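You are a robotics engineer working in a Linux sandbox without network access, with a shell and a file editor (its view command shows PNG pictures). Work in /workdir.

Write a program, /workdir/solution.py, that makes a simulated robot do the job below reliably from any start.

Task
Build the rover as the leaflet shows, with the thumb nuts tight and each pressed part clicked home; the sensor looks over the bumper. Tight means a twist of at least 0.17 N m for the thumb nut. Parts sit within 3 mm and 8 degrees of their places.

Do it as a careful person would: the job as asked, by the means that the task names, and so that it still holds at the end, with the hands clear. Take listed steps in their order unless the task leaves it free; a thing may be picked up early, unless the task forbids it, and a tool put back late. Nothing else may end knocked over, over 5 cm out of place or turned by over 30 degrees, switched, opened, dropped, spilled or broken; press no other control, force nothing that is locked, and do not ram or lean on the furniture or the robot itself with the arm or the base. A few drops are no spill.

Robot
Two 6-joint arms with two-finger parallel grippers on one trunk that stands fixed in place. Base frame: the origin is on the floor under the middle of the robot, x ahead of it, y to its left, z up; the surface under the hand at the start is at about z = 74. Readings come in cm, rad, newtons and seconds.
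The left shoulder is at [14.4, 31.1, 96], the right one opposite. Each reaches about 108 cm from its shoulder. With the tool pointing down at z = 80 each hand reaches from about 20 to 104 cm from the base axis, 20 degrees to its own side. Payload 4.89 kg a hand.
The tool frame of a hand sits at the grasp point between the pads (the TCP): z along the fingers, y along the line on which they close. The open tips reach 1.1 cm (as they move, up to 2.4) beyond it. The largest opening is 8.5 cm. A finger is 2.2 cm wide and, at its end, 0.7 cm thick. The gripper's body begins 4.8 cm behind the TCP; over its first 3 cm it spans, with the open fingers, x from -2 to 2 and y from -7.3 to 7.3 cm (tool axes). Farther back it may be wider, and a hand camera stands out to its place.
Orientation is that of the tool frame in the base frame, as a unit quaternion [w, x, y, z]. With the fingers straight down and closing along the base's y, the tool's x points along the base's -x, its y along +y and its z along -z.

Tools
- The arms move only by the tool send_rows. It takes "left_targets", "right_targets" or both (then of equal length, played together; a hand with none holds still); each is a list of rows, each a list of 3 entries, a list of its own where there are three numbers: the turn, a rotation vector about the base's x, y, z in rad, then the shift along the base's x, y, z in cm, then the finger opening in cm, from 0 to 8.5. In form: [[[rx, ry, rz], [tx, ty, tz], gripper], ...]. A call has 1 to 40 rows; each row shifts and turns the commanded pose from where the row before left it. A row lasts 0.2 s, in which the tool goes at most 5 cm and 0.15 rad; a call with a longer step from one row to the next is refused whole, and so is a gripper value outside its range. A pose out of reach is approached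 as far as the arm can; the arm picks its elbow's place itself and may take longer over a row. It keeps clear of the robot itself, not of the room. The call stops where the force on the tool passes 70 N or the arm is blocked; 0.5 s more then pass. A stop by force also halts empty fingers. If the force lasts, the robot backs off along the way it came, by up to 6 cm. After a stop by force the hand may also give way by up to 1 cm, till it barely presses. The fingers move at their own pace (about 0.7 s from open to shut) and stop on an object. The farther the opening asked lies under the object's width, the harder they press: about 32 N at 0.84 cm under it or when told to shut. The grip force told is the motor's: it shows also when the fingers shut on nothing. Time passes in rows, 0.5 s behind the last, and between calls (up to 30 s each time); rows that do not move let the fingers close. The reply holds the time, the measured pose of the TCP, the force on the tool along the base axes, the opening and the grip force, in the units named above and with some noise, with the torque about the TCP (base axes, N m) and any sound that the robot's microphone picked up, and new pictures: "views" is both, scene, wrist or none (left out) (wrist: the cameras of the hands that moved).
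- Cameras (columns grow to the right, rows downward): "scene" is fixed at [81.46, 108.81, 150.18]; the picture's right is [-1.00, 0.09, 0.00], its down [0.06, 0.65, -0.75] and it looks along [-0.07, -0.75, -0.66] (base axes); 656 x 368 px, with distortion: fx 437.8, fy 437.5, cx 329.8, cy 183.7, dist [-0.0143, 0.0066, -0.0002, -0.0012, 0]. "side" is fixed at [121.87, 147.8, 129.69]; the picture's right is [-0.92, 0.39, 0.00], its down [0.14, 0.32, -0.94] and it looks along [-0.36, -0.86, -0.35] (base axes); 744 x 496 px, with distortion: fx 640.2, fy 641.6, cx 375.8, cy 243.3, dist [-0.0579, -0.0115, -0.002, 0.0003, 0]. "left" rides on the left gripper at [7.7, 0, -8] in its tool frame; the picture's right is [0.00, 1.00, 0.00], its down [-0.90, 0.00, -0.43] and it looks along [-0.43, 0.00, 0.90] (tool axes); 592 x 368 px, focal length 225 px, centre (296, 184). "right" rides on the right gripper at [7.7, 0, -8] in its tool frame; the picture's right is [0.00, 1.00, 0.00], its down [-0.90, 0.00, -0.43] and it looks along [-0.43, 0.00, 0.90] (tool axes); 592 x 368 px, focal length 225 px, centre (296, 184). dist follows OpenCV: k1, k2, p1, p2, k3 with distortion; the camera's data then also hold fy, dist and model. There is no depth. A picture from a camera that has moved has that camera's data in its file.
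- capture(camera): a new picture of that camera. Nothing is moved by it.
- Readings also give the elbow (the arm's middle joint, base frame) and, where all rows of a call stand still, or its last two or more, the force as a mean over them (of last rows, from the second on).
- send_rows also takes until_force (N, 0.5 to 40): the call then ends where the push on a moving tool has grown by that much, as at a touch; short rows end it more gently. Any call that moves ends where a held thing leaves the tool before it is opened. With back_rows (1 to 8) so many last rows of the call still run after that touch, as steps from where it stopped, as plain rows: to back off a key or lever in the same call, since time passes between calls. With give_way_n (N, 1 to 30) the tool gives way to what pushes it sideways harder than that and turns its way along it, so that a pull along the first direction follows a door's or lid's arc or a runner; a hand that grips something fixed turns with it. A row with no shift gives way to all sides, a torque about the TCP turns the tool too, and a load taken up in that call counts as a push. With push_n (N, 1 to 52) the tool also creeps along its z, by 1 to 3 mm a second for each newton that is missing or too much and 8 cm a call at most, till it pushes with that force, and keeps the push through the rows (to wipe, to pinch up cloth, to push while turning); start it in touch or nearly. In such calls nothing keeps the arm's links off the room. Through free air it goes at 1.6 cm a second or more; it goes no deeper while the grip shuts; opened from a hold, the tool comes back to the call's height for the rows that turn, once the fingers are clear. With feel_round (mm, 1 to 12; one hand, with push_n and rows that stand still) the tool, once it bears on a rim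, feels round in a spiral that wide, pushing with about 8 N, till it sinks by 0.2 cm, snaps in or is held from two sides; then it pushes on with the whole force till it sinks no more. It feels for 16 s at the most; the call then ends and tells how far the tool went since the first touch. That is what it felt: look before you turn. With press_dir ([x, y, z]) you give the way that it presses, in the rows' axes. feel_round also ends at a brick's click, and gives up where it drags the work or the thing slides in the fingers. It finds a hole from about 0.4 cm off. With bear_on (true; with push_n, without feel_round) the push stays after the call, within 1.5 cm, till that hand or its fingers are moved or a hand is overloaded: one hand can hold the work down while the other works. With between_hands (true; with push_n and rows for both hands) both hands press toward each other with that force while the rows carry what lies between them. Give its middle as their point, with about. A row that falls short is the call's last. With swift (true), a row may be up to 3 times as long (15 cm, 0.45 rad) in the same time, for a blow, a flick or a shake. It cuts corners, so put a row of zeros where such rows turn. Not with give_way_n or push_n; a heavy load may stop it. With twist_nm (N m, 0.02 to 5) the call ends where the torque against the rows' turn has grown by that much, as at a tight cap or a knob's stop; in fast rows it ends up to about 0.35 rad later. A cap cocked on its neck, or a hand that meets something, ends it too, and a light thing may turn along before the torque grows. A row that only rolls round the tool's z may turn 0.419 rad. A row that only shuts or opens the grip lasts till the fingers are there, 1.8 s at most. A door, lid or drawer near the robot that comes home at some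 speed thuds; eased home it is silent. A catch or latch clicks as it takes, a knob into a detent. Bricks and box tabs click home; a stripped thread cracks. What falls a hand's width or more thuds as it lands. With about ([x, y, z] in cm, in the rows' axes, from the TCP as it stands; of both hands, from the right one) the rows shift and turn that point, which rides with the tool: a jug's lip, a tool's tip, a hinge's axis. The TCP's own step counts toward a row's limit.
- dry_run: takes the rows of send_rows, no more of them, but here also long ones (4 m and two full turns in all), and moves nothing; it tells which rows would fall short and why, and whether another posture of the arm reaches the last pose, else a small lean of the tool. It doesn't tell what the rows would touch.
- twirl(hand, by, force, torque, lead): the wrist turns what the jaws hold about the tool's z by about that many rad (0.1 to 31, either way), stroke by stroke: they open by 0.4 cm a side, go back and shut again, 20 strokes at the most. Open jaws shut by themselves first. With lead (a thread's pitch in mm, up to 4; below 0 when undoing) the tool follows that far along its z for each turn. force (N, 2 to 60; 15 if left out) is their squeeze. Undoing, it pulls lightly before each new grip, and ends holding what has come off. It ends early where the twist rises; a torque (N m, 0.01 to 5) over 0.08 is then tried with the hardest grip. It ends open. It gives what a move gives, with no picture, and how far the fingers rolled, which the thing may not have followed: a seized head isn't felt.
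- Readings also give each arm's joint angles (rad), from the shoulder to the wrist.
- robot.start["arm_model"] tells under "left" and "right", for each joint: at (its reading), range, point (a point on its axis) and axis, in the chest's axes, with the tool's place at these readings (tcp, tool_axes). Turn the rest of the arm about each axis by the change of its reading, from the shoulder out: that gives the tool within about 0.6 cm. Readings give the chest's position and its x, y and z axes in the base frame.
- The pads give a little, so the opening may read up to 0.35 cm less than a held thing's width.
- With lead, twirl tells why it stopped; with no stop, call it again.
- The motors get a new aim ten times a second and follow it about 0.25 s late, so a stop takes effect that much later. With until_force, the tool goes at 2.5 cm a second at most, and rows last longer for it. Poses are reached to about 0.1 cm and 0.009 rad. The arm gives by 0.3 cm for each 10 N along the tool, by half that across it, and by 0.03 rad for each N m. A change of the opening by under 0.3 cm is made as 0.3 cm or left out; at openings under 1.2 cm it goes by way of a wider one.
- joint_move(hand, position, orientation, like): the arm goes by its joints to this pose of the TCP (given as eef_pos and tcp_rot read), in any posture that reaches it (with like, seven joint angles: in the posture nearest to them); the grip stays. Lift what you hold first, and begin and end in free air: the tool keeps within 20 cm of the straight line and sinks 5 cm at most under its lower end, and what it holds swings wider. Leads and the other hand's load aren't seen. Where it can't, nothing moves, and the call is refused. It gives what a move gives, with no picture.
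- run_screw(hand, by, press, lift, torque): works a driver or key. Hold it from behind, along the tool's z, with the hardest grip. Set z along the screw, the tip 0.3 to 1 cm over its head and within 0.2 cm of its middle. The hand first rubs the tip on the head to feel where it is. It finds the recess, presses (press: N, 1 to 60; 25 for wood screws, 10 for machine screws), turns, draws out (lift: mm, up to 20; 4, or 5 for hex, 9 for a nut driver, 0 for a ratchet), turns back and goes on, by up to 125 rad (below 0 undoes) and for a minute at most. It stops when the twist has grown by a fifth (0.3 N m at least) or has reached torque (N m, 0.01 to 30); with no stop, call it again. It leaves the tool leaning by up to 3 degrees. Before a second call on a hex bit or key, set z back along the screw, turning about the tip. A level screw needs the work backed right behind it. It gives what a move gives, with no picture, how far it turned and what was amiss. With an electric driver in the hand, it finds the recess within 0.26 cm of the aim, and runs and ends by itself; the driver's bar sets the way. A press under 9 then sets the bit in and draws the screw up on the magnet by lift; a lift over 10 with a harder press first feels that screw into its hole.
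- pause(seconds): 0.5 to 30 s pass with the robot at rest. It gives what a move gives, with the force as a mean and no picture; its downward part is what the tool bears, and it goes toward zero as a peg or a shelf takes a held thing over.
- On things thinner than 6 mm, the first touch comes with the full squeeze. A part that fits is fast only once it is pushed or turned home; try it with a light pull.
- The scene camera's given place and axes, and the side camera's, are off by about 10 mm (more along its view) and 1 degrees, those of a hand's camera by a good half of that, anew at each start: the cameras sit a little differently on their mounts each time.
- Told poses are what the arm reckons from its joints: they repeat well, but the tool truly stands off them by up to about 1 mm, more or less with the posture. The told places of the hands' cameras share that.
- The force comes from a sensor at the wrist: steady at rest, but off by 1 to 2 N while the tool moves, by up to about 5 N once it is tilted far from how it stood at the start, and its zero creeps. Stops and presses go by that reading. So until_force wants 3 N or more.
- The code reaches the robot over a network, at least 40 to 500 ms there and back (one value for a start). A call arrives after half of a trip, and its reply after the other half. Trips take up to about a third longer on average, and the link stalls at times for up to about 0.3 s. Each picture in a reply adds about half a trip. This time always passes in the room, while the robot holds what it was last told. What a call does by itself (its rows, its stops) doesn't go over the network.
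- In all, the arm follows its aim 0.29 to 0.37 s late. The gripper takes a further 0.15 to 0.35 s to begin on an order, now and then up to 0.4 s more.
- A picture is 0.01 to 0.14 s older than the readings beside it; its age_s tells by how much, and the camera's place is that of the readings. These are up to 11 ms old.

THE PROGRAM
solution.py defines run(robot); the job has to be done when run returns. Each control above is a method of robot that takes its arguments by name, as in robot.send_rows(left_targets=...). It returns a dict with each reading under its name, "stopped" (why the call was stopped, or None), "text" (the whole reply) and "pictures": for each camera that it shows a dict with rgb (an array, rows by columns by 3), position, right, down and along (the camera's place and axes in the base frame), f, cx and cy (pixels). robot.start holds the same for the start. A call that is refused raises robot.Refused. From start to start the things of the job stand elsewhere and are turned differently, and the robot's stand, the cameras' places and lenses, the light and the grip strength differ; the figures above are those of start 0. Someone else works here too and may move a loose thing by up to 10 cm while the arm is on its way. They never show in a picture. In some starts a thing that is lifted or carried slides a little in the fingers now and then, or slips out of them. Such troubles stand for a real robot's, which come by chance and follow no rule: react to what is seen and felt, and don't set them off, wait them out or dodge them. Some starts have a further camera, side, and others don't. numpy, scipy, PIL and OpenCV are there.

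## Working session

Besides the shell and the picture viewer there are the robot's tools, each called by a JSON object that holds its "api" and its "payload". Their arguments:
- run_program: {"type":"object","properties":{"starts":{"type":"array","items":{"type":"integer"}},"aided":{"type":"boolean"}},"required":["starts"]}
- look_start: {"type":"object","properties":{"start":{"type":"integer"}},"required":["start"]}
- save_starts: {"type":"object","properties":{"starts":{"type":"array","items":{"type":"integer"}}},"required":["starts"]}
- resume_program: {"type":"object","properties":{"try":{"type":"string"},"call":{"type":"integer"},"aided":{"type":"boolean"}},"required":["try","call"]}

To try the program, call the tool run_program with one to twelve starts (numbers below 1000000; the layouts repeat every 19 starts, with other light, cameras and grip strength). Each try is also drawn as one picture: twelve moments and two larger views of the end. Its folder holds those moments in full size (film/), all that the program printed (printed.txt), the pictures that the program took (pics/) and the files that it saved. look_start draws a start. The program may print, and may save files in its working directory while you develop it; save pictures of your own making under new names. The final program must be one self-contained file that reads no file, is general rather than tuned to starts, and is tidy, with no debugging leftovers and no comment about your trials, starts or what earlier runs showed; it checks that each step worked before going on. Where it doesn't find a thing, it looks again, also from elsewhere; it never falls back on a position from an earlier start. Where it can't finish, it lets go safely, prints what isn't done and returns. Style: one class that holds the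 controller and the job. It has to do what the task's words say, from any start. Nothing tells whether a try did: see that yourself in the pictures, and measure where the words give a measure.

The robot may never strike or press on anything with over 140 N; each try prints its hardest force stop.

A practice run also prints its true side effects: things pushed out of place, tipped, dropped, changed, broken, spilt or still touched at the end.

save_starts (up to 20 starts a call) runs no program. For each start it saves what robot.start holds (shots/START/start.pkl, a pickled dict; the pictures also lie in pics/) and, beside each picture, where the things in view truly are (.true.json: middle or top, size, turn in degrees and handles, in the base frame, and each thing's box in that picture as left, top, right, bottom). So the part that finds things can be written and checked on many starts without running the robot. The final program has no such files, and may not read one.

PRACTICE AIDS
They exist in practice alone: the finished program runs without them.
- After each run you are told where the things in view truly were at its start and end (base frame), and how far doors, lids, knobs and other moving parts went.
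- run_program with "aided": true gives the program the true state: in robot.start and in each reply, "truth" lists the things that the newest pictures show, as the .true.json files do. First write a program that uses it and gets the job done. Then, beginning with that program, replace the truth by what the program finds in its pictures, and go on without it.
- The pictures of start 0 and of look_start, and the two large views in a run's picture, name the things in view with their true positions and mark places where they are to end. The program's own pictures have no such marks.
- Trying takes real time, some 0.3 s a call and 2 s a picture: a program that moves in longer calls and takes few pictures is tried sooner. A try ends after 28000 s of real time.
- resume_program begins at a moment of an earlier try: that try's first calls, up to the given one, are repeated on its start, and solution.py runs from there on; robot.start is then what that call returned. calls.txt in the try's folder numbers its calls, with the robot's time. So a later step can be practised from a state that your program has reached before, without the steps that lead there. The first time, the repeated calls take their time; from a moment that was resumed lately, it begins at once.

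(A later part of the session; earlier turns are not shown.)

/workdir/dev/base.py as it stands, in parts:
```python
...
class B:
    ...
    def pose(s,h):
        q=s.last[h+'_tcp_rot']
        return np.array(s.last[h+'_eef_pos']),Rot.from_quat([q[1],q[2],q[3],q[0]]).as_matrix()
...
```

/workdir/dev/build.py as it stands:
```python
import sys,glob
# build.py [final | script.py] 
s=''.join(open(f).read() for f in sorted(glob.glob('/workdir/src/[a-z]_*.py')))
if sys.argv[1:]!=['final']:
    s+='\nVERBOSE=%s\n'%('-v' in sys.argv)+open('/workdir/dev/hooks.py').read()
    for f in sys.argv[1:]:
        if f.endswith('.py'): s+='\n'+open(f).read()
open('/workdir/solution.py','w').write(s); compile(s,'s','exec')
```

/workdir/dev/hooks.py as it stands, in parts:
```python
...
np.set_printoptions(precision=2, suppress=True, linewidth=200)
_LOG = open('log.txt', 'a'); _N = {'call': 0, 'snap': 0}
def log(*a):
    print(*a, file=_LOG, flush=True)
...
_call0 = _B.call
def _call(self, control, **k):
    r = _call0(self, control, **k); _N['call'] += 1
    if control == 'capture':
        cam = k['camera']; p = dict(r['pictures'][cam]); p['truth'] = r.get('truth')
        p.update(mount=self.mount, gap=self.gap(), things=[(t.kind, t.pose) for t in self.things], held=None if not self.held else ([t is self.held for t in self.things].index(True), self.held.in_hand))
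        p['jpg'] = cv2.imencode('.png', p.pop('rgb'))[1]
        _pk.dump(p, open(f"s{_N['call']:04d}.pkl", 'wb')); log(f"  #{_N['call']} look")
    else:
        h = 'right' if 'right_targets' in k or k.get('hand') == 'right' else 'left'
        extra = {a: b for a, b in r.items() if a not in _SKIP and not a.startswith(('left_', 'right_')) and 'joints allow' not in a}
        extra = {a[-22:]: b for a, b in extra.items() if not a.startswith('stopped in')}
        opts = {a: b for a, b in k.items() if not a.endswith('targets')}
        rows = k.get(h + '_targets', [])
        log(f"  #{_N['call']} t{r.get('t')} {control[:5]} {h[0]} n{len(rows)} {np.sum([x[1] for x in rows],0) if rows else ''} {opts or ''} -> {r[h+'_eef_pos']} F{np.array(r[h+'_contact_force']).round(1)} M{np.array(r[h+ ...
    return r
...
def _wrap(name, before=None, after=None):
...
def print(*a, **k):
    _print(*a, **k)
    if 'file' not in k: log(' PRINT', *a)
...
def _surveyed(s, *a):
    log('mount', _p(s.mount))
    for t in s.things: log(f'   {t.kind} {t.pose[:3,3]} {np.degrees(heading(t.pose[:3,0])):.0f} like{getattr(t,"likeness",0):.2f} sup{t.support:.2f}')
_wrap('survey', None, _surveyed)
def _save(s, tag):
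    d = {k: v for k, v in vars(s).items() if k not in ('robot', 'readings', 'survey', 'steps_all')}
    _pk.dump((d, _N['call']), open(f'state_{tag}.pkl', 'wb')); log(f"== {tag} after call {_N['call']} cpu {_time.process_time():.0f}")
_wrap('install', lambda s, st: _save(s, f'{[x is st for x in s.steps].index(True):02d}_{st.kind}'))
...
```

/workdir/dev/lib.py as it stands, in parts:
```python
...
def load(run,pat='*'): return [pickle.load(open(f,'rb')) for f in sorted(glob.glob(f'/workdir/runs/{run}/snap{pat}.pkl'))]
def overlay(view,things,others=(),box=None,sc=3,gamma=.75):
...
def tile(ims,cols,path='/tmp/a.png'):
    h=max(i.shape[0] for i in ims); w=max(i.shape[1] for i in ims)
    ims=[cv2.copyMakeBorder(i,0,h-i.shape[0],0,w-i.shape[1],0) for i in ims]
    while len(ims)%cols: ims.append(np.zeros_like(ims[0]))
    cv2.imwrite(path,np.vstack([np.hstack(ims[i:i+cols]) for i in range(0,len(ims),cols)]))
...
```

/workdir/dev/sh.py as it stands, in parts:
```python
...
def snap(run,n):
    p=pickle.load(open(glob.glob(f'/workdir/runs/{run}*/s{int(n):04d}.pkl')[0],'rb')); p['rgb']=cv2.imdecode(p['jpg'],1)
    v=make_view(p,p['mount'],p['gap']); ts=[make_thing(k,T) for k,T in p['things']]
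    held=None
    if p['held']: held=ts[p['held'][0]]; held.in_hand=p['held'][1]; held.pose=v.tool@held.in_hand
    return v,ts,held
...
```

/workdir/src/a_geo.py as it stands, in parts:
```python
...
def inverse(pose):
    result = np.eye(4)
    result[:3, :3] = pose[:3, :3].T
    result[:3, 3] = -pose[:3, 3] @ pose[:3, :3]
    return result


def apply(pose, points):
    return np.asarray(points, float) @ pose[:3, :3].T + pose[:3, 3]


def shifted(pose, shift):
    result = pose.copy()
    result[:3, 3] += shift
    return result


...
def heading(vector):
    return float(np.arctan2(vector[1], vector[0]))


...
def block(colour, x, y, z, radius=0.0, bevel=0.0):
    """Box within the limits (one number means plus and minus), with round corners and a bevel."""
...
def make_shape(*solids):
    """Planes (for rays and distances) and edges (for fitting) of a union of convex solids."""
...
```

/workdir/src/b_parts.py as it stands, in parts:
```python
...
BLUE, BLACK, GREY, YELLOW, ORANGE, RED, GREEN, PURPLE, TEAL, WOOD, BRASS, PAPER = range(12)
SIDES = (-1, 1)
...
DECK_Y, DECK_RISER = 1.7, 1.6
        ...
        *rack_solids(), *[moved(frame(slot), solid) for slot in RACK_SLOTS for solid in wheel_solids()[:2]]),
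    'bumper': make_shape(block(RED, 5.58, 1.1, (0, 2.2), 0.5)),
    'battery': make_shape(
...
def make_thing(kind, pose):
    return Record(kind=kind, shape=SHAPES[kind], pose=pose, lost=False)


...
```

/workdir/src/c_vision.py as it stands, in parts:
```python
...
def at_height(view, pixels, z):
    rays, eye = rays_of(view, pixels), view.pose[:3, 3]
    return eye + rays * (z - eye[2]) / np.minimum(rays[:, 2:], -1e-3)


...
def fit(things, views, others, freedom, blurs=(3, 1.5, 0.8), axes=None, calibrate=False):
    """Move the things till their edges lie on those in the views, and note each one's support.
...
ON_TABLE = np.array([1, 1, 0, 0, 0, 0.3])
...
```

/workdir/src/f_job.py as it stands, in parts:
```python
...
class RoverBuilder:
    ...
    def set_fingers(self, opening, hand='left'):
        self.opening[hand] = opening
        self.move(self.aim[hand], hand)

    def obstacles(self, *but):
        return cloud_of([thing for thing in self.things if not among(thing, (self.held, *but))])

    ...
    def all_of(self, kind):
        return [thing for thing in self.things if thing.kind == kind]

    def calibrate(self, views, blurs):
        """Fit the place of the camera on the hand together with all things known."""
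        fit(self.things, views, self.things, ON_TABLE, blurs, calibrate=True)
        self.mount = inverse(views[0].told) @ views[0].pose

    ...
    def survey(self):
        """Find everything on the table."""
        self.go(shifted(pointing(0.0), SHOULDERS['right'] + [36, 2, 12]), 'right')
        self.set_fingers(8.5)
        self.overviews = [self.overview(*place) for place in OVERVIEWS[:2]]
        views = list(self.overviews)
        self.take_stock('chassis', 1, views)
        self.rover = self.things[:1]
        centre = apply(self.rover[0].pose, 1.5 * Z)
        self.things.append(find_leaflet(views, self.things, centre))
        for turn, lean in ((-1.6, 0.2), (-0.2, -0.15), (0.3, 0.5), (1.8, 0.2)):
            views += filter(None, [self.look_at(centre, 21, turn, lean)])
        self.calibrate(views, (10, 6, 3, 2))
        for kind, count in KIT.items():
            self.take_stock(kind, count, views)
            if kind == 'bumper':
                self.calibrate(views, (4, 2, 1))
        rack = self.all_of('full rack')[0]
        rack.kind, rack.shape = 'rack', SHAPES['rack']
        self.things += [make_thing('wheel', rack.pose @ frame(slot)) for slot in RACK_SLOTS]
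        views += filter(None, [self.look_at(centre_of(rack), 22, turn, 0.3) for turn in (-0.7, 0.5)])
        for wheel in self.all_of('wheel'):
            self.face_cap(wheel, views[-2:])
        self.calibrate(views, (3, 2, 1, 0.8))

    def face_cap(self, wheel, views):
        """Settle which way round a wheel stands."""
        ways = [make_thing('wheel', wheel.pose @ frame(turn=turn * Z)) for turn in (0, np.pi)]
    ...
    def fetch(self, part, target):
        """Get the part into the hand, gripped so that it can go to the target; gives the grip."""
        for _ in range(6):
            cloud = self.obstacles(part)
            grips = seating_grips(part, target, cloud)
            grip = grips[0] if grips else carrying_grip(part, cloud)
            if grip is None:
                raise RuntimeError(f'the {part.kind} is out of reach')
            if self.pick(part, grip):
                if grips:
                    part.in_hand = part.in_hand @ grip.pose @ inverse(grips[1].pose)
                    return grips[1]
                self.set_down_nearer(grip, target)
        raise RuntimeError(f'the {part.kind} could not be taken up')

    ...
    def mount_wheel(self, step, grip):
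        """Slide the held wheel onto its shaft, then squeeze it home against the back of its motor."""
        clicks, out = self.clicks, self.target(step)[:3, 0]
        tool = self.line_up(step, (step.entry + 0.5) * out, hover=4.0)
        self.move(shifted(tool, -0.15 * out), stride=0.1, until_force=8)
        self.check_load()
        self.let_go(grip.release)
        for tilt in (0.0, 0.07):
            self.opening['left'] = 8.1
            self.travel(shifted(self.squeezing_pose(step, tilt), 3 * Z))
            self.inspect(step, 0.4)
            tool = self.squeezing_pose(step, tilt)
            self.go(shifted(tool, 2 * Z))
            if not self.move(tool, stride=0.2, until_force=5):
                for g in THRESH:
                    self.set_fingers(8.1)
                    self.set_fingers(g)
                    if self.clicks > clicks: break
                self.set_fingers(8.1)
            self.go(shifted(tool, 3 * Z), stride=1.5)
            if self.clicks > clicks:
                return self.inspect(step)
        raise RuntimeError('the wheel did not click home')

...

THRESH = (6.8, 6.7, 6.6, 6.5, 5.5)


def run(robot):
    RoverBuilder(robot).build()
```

```bash
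cd /workdir; cat dev/lib.py dev/sh.py dev/lg; ls runs/017_start0 | tail -60
```

```text
import glob,pickle,sys,time,json,os
def src(*names): return ''.join(open(f).read() for n in names for f in sorted(glob.glob(f'/workdir/src/{n}*.py')))
exec(compile(src(*os.environ.get('PARTS','a b c d e').split()),'src','exec'))
np.set_printoptions(precision=3,suppress=True,linewidth=170)
def load(run,pat='*'): return [pickle.load(open(f,'rb')) for f in sorted(glob.glob(f'/workdir/runs/{run}/snap{pat}.pkl'))]
def overlay(view,things,others=(),box=None,sc=3,gamma=.75):
    es=[e for e in (expected_edges(view,t,list(things)+list(others)) for t in things) if len(e.points)]
    if box is None: box=(0,0,*view.size)
    elif isinstance(box,int):
        p=es[0].pixels; lo=np.maximum(p.min(0)-box,0).astype(int); hi=(p.max(0)+box).astype(int); box=(*lo,*hi)
    im=np.clip(view.rgb[box[1]:box[3],box[0]:box[2],::-1],0,255); im=(255*(im/255)**gamma).astype(np.uint8)
    if sc>20: sc=sc/max(im.shape[:2])
    im=cv2.resize(im,None,fx=sc,fy=sc,interpolation=cv2.INTER_CUBIC)
    for e in es:
        search_edges(e,2); w=(e.score*np.exp(-.5*(e.place/.8)**2)).max(1)
        for p,k in zip(e.pixels,w):
            cv2.circle(im,tuple((((p-box[:2]+.5)*sc-.5)*16).astype(int)),14,(0,255,0) if k>.2 else (0,0,255),-1,cv2.LINE_AA,4)
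    return im
def tile(ims,cols,path='/tmp/a.png'):
    h=max(i.shape[0] for i in ims); w=max(i.shape[1] for i in ims)
    ims=[cv2.copyMakeBorder(i,0,h-i.shape[0],0,w-i.shape[1],0) for i in ims]
    while len(ims)%cols: ims.append(np.zeros_like(ims[0]))
    cv2.imwrite(path,np.vstack([np.hstack(ims[i:i+cols]) for i in range(0,len(ims),cols)]))
KIND={'rover chassis':'chassis','gear motor':'motor','rover battery':'battery','spacer':'spacer','rover deck':'deck','motor clip':'clip','rover wheel':'wheel','bumper':'bumper','thumb nut':'nut'}
def true_things(truth):
    out=[]
    for t in truth:
        k=KIND[t['name']]; x,y,z=t['centre']; yaw=np.radians(t['yaw']); z0=t['foot_top_z'][0]
        T=upright(x,y,z0,yaw)
        if k=='chassis': T=T@frame((0,-.35,0))
        if k=='wheel': T=upright(x,y,z,yaw+np.pi/2)
        out.append(make_thing(k,T))
    return out
# sh.py run call... [box=margin|x0,y0,x1,y1] [sc=..] [only=kind,kind] : snapshots with model overlay
import sys,os; sys.path.insert(0,'/workdir/dev'); os.environ.setdefault('PARTS','a b c d e')
from lib import *
def snap(run,n):
    p=pickle.load(open(glob.glob(f'/workdir/runs/{run}*/s{int(n):04d}.pkl')[0],'rb')); p['rgb']=cv2.imdecode(p['jpg'],1)
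    v=make_view(p,p['mount'],p['gap']); ts=[make_thing(k,T) for k,T in p['things']]
    held=None
    if p['held']: held=ts[p['held'][0]]; held.in_hand=p['held'][1]; held.pose=v.tool@held.in_hand
    return v,ts,held
if __name__=='__main__':
    o=dict(a.split('=') for a in sys.argv[2:] if '=' in a); ims=[]
    for a in [a for a in sys.argv[2:] if '=' not in a]:
        run,n=a.split(':') if ':' in a else (sys.argv[1],a)
        v,ts,held=snap(run,n)
        only=[t for t in ts if in_sight(v,t) and ('only' not in o or t.kind in o['only'].split(','))]
        im=overlay(v,only,ts,tuple(map(int,o['box'].split(','))) if 'box' in o else None,float(o.get('sc',1)))
        cv2.putText(im,a,(4,14),0,.5,(0,255,255),1); ims.append(im)
    tile(ims,int(o.get('cols',2)))
#!/bin/bash
# short log: touches, sounds, fits
grep -E "${2:-until_force': 5|push_n': ([2-9]|1[0-9])|heard|^ [a-zA-Z]|==|twirl|rror}" /workdir/runs/$1*/log.txt | sed -e 's/send_ l //; s/ STOP : the force on the tool changed.*/ TOUCH/; s/M\[[^]]*\] //; s/  */ /g' | cut -c1-${3:-200}
s0250.pkl
s0255.pkl
s0257.pkl
s0264.pkl
s0269.pkl
s0273.pkl
s0280.pkl
s0285.pkl
s0289.pkl
s0297.pkl
s0302.pkl
s0306.pkl
s0314.pkl
s0319.pkl
s0321.pkl
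s0328.pkl
s0351.pkl
s0353.pkl
s0360.pkl
s0374.pkl
s0376.pkl
s0386.pkl
s0388.pkl
s0390.pkl
s0392.pkl
s0394.pkl
s0396.pkl
s0398.pkl
s0400.pkl
s0402.pkl
s0407.pkl
s0409.pkl
s0411.pkl
s0413.pkl
s0415.pkl
s0417.pkl
s0419.pkl
s0421.pkl
s0423.pkl
s0428.pkl
s0430.pkl
s0432.pkl
s0434.pkl
s0436.pkl
s0438.pkl
s0440.pkl
s0442.pkl
s0444.pkl
solution.py
state_04_wheel.pkl
state_05_wheel.pkl
state_06_bumper.pkl
state_07_battery.pkl
state_08_spacer.pkl
state_09_spacer.pkl
state_10_spacer.pkl
state_11_deck.pkl
state_12_nut.pkl
state_13_nut.pkl
state_14_nut.pkl
```

```bash
cd /workdir; python3 dev/sh.py 017 376 386 388 394 sc=1.5 cols=2
```

```text
(no output)
```

View /tmp/a.png

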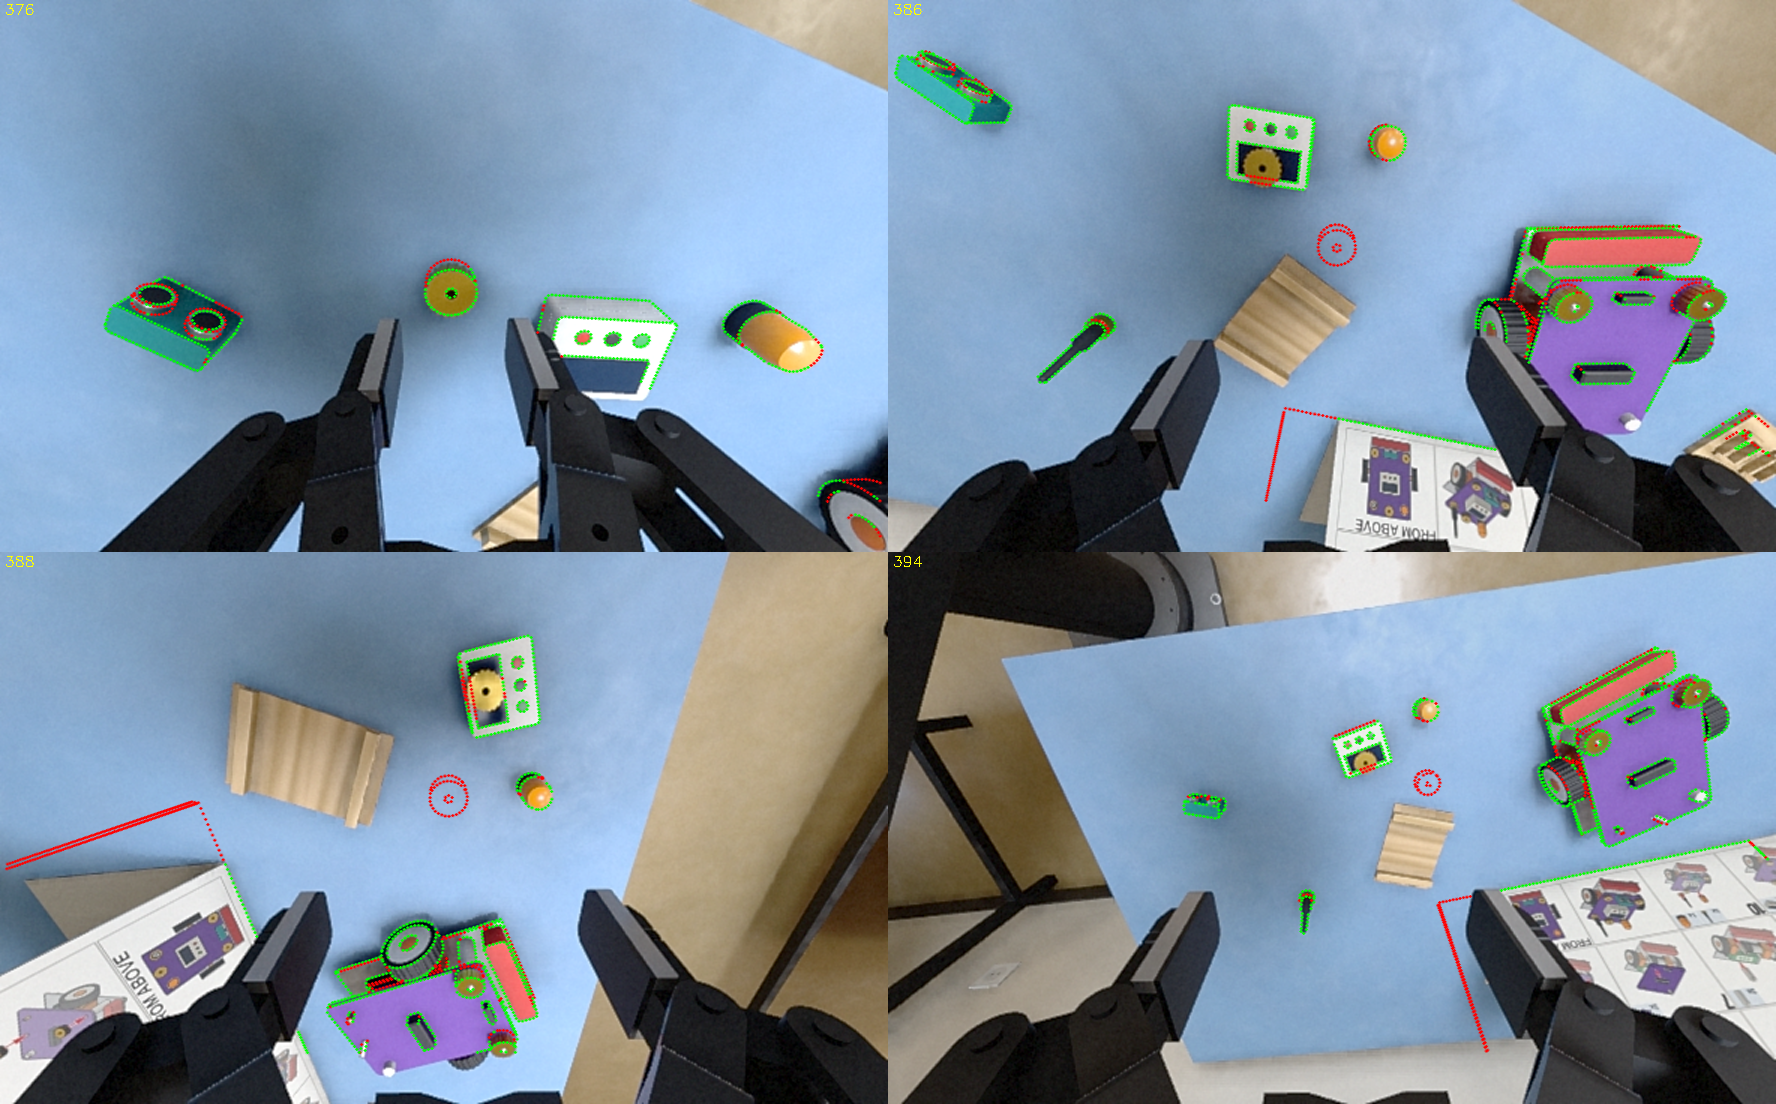

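```bash
cd /workdir; cat > /tmp/m.py <<'E'
import sys; sys.path.insert(0,'/workdir/dev')
from sh import *
v,ts,h=snap('017',388)
v0,ts0,_=snap('017',297)
import pickle
d,n=pickle.load(open('/workdir/runs/017_start0/state_11_deck.pkl','rb'))
deck=[t for t in d['things'] if t.kind=='deck'][0]
print(deck.pose)
px=np.array([[234,686],[256,690],[228,793],[246,796],[374,734],[393,738],[352,824],[371,828]],float); px[:,1]-=552; px/=1.5
print(apply(inverse(deck.pose),at_height(v,px,75.6)))
im=overlay(v,[],[],(130,70,290,200),6); cv2.imwrite('/tmp/a.png',im)
E
python3 /tmp/m.py
```

```text
[[-0.887  0.462 -0.    73.554]
 [-0.462 -0.887 -0.     9.696]
 [-0.    -0.     1.    75.6  ]
 [ 0.     0.     0.     1.   ]]
[[ 3.949  5.258  0.   ]
 [ 4.18   3.802  0.   ]
 [-4.216  5.1   -0.   ]
 [-4.016  3.743 -0.   ]
 [ 3.928 -4.642  0.   ]
 [ 4.101 -6.031  0.   ]
 [-3.706 -4.695 -0.   ]
 [-3.557 -6.258 -0.   ]]
```

View /tmp/a.png

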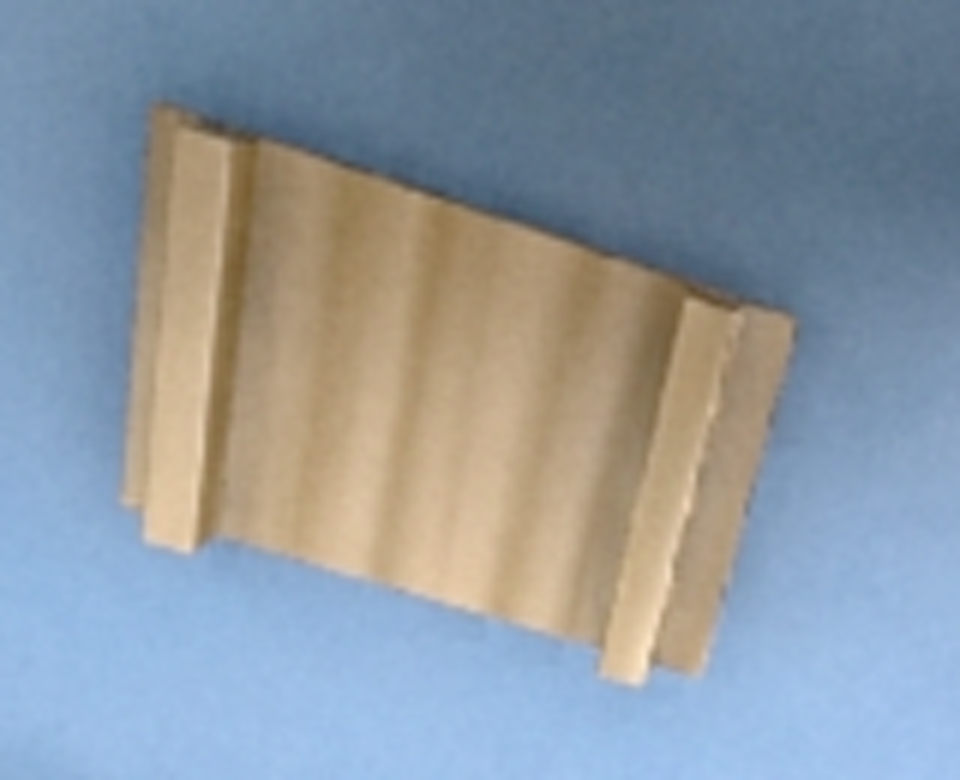

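```bash
cd /workdir; python3 - <<'E'
import re
p='src/b_parts.py'; s=open(p).read()
s=s.replace("""    'bumper': make_shape(block(RED""","""    'riser': make_shape(
        block(WOOD, 4.0, 6.0, (0, 0.5)), *[block(WOOD, 4.0, (4.2 * s, 5.4 * s), (0.5, DECK_RISER)) for s in SIDES]),
    'bumper': make_shape(block(RED""")
open(p,'w').write(s)
p='src/f_job.py'; s=open(p).read()
s=s.replace("""                for g in THRESH:
                    self.set_fingers(8.1)
                    self.set_fingers(g)
                    if self.clicks > clicks: break
""","""                self.set_fingers(5.5)
""")
s=s.replace("THRESH = (6.8, 6.7, 6.6, 6.5, 5.5)\n\n\n","")
s=s.replace("""        self.calibrate(views, (3, 2, 1, 0.8))

""","""        self.calibrate(views, (3, 2, 1, 0.8))
        self.things.append(make_thing('riser', shifted(self.all_of('deck')[0].pose, -DECK_RISER * Z)))

""")
s=s.replace("""            cloud = self.obstacles(part)
            grips""","""            cloud = self.obstacles(part)
            grips""")
open(p,'w').write(s)
p='dev/hooks.py'; s=open(p).read()
s=s.replace("r = _call0(self, control, **k); _N['call'] += 1","w0 = _time.time(); r = _call0(self, control, **k); _N['call'] += 1; _W[control] = _W.get(control, 0) + _time.time() - w0")
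s=s.replace("_LOG = open","_W = {}; _T0 = _time.time(); _LOG = open")
s=s.replace("cpu {_time.process_time():.0f}\")","cpu {_time.process_time():.0f} wall {_time.strftime('%H:%M:%S')} {_time.time() - _T0:.0f} { {k: round(v) for k, v in _W.items()} }\")")
s=s.replace("log(f'   {t.kind} {t.pose[:3,3]} {np.degrees(heading(t.pose[:3,0])):.0f} like{getattr(t,\"likeness\",0):.2f} sup{t.support:.2f}')","log(f'   {t.kind} {t.pose[:3,3]} {np.degrees(heading(t.pose[:3,0])):.0f} like{getattr(t,\"likeness\",0):.2f} sup{getattr(t,\"support\",0):.2f}')")
s+='''
_wrap('build', None, lambda s, m, r: _save(s, 'end'))
'''
open(p,'w').write(s)
E
cat > /tmp/m.py <<'E'
import sys; sys.path.insert(0,'/workdir/dev')
from sh import *
import pickle
d,n=pickle.load(open('/workdir/runs/017_start0/state_11_deck.pkl','rb'))
deck=[t for t in d['things'] if t.kind=='deck'][0]
vs=[snap('017',k)[0] for k in (386,388,390,394)]
r=make_thing('riser',shifted(deck.pose,-1.6*Z)); p=r.pose
fit([r],vs,[],ON_TABLE,(6,3,1.5,.8)); print(inverse(p)@r.pose, r.support)
tile([overlay(v,[r],[],15,500) for v in vs],4)
E
python3 /tmp/m.py; python3 dev/build.py
```

```text
[[ 1.    -0.004 -0.    -0.07 ]
 [ 0.004  1.     0.    -0.019]
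 [ 0.    -0.     1.     0.   ]
 [ 0.     0.     0.     1.   ]] 0.4916973482666741
```

View /tmp/a.png

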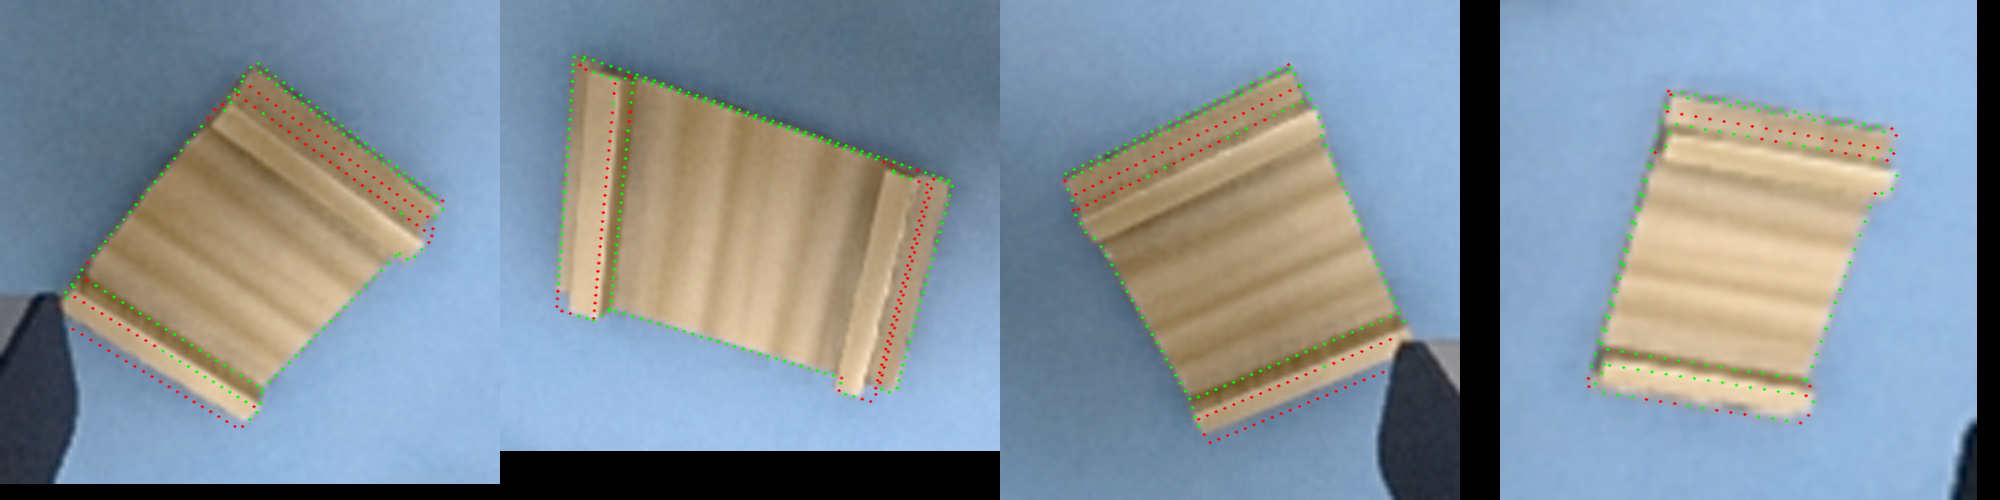

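```bash
cd /workdir; sed -i 's/(4.2 \* s, 5.4 \* s), (0.5, DECK_RISER)/(3.6 * s, 4.8 * s), (0.5, DECK_RISER)/' src/b_parts.py; python3 dev/build.py
```

```text
(no output)
```

{"api": "run_program", "payload": {"starts": [20,21]}}

```text
start 20: the program ran to its end; ended at 832 s after 425 calls; force stops 0; side effects: none; picture: runs/018_start20/film.png
truly, at the start (base frame, cm): rover chassis middle [83.5, 30.6, 77.4], turned -142.0 degrees; gear motor middle [99.6, 31.8, 75.2], turned 65.0 degrees; gear motor middle [94.9, 40.3, 75.2], turned 62.0 degrees; rover battery middle [104.1, 60.0, 75.1], turned -164.0 degrees; spacer middle [66.9, 27.5, 75.8], turned -97.0 degrees; spacer middle [60.0, 24.6, 75.8], turned -165.0 degrees; spacer middle [58.0, 30.4, 75.8], turned -137.0 degrees; rover deck middle [71.6, 14.5, 76.3], turned -142.0 degrees; motor clip middle [92.9, 48.4, 75.5], turned -131.0 degrees; rover wheel middle [111.6, 51.8, 77.6], turned -49.0 degrees; motor clip middle [84.5, 48.3, 75.5], turned -109.0 degrees; rover wheel middle [107.2, 48.3, 77.6], turned -49.0 degrees; bumper middle [92.8, 59.8, 75.1], turned -116.0 degrees; thumb nut middle [57.4, 17.1, 74.6], turned -144.0 degrees; thumb nut middle [49.3, 14.4, 74.6], turned -144.0 degrees; thumb nut middle [43.2, 2.4, 74.6], turned -153.0 degrees
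truly, at the end (base frame, cm): rover chassis middle [83.6, 30.6, 77.4], turned -143.0 degrees; gear motor middle [80.2, 28.4, 76.8], turned -140.0 degrees; gear motor middle [86.6, 33.3, 76.8], turned -145.0 degrees; rover battery middle [86.2, 27.0, 76.5], turned 37.0 degrees; spacer middle [88.3, 24.4, 77.2], turned -144.0 degrees; spacer middle [76.9, 31.8, 77.2], turned 149.0 degrees; spacer middle [84.3, 37.3, 77.2], turned 171.0 degrees; rover deck middle [84.4, 29.5, 79.8], turned -143.0 degrees; motor clip middle [79.8, 28.1, 77.0], turned -143.0 degrees; rover wheel middle [89.1, 35.1, 76.8], turned -53.0 degrees; motor clip middle [87.0, 33.5, 77.0], turned -143.0 degrees; rover wheel middle [77.7, 26.5, 76.8], turned -53.0 degrees; bumper middle [78.9, 36.8, 76.6], turned -143.0 degrees; thumb nut middle [57.4, 17.1, 74.6], turned -144.0 degrees; thumb nut middle [84.3, 37.3, 80.0], turned -63.0 degrees; thumb nut middle [43.2, 2.4, 74.6], turned -153.0 degrees
Setback: the nut does not sit in its place.
Setback: the nut was not found again.
Setback: the nut was not found again.
Setback: the nut was not found again.
Not done: ['nut', 'nut', 'nut', 'sensor', 'controller', 'beacon', 'antenna']

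start 21: the program ran to its end; ended at 806 s after 401 calls; force stops 0; side effects: none; picture: runs/018_start21/film.png
truly, at the start (base frame, cm): rover chassis middle [85.0, 31.7, 77.4], turned -155.0 degrees; gear motor middle [95.2, 41.5, 75.2], turned 41.0 degrees; gear motor middle [107.5, 32.4, 75.2], turned 35.0 degrees; rover battery middle [99.5, 59.4, 75.1], turned -142.0 degrees; spacer middle [69.3, 37.7, 75.8], turned -135.0 degrees; spacer middle [66.9, 27.3, 75.8], turned -134.0 degrees; spacer middle [62.8, 31.8, 75.8], turned -118.0 degrees; rover deck middle [74.5, 14.5, 76.3], turned -105.0 degrees; motor clip middle [95.3, 51.2, 75.5], turned -111.0 degrees; rover wheel middle [111.1, 55.1, 77.6], turned -28.0 degrees; motor clip middle [77.0, 44.4, 75.5], turned -132.0 degrees; rover wheel middle [108.2, 50.3, 77.6], turned -28.0 degrees; bumper middle [81.0, 52.2, 75.1], turned -131.0 degrees; thumb nut middle [58.6, 19.2, 74.6], turned -146.0 degrees; thumb nut middle [46.8, 16.3, 74.6], turned -131.0 degrees; thumb nut middle [46.3, 10.6, 74.6], turned -147.0 degrees
truly, at the end (base frame, cm): rover chassis middle [85.5, 31.5, 77.4], turned -154.0 degrees; gear motor middle [89.0, 33.5, 76.8], turned 24.0 degrees; gear motor middle [81.8, 30.0, 76.8], turned 29.0 degrees; rover battery middle [87.3, 27.6, 76.5], turned 26.0 degrees; spacer middle [88.9, 24.5, 77.2], turned 148.0 degrees; spacer middle [79.1, 33.9, 77.2], turned 160.0 degrees; spacer middle [87.4, 37.9, 77.2], turned 169.0 degrees; rover deck middle [86.1, 30.3, 79.8], turned -154.0 degrees; motor clip middle [81.3, 29.8, 77.0], turned -154.0 degrees; rover wheel middle [91.8, 34.9, 76.8], turned -64.0 degrees; motor clip middle [89.4, 33.8,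 77.0], turned -154.0 degrees; rover wheel middle [79.0, 28.7, 76.8], turned 116.0 degrees; bumper middle [82.0, 38.5, 76.6], turned -154.0 degrees; thumb nut middle [58.6, 19.2, 74.6], turned -146.0 degrees; thumb nut middle [87.5, 38.0, 80.0], turned -56.0 degrees; thumb nut middle [67.7, 31.3, 74.6], turned -123.0 degrees
Setback: the rover was not found again.
Setback: the rover was not found again.
Setback: the rover was not found again.
Setback: the rover was not found again.
Not done: ['nut', 'nut', 'sensor', 'controller', 'beacon', 'antenna']
```

```bash
cd /workdir; grep -h -E '^==|PRINT|TIGHTEN|FIND|found' runs/018*/log.txt | cut -c1-200
```

```text
== 00_motor after call 18 cpu 20 wall 07:00:48 59 {'send_rows': 31, 'capture': 9}
== 01_motor after call 34 cpu 21 wall 07:01:25 96 {'send_rows': 64, 'capture': 12}
== 02_clip after call 66 cpu 23 wall 07:02:29 159 {'send_rows': 119, 'capture': 18}
== 03_clip after call 86 cpu 24 wall 07:03:05 196 {'send_rows': 152, 'capture': 21}
== 04_wheel after call 106 cpu 25 wall 07:03:41 232 {'send_rows': 184, 'capture': 23}
== 05_wheel after call 146 cpu 30 wall 07:05:01 311 {'send_rows': 254, 'capture': 29}
== 06_bumper after call 186 cpu 36 wall 07:06:23 394 {'send_rows': 324, 'capture': 35}
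 FIND AGAIN bumper
 found bumper [95.67 65.25 74.  ] r[-0.   0.  63.3]
== 07_battery after call 224 cpu 38 wall 07:07:23 454 {'send_rows': 376, 'capture': 40}
== 08_spacer after call 263 cpu 41 wall 07:08:23 514 {'send_rows': 428, 'capture': 46}
== 09_spacer after call 279 cpu 42 wall 07:08:48 539 {'send_rows': 450, 'capture': 48}
== 10_spacer after call 298 cpu 43 wall 07:09:29 580 {'send_rows': 488, 'capture': 51}
== 11_deck after call 315 cpu 45 wall 07:09:57 608 {'send_rows': 512, 'capture': 53}
== 12_nut after call 332 cpu 46 wall 07:10:22 633 {'send_rows': 533, 'capture': 56}
 TIGHTEN True [0.   0.15 0.15 0.19 0.25]
 PRINT Setback: the nut does not sit in its place.
 FIND AGAIN nut
 PRINT Setback: the nut was not found again.
 FIND AGAIN nut
 PRINT Setback: the nut was not found again.
 FIND AGAIN nut
 PRINT Setback: the nut was not found again.
 PRINT Not done: ['nut', 'nut', 'nut', 'sensor', 'controller', 'beacon', 'antenna']
== end after call 425 cpu 54 wall 07:16:25 996 {'send_rows': 643, 'capture': 82, 'twirl': 219}
== 00_motor after call 18 cpu 19 wall 07:00:45 56 {'send_rows': 28, 'capture': 9}
== 01_motor after call 35 cpu 20 wall 07:01:13 84 {'send_rows': 52, 'capture': 12}
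== 02_clip after call 72 cpu 22 wall 07:02:21 152 {'send_rows': 113, 'capture': 17}
== 03_clip after call 92 cpu 23 wall 07:02:56 187 {'send_rows': 144, 'capture': 20}
== 04_wheel after call 112 cpu 25 wall 07:03:32 222 {'send_rows': 176, 'capture': 23}
== 05_wheel after call 154 cpu 32 wall 07:04:54 305 {'send_rows': 246, 'capture': 28}
== 06_bumper after call 194 cpu 37 wall 07:06:15 386 {'send_rows': 317, 'capture': 34}
== 07_battery after call 211 cpu 37 wall 07:06:48 419 {'send_rows': 347, 'capture': 36}
== 08_spacer after call 250 cpu 40 wall 07:08:17 508 {'send_rows': 429, 'capture': 40}
== 09_spacer after call 267 cpu 41 wall 07:08:43 533 {'send_rows': 451, 'capture': 43}
== 10_spacer after call 283 cpu 42 wall 07:09:12 563 {'send_rows': 477, 'capture': 45}
== 11_deck after call 300 cpu 44 wall 07:09:40 591 {'send_rows': 501, 'capture': 47}
== 12_nut after call 317 cpu 45 wall 07:10:03 614 {'send_rows': 521, 'capture': 50}
 TIGHTEN True [0.   0.11 0.12 0.16 0.22 0.25]
== 13_nut after call 345 cpu 47 wall 07:14:55 905 {'send_rows': 568, 'capture': 53, 'twirl': 239}
 PRINT Setback: the rover was not found again.
 PRINT Setback: the rover was not found again.
 PRINT Setback: the rover was not found again.
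 PRINT Setback: the rover was not found again.
 PRINT Not done: ['nut', 'nut', 'sensor', 'controller', 'beacon', 'antenna']
== end after call 401 cpu 66 wall 07:16:56 1026 {'send_rows': 654, 'capture': 69, 'twirl': 239}
```

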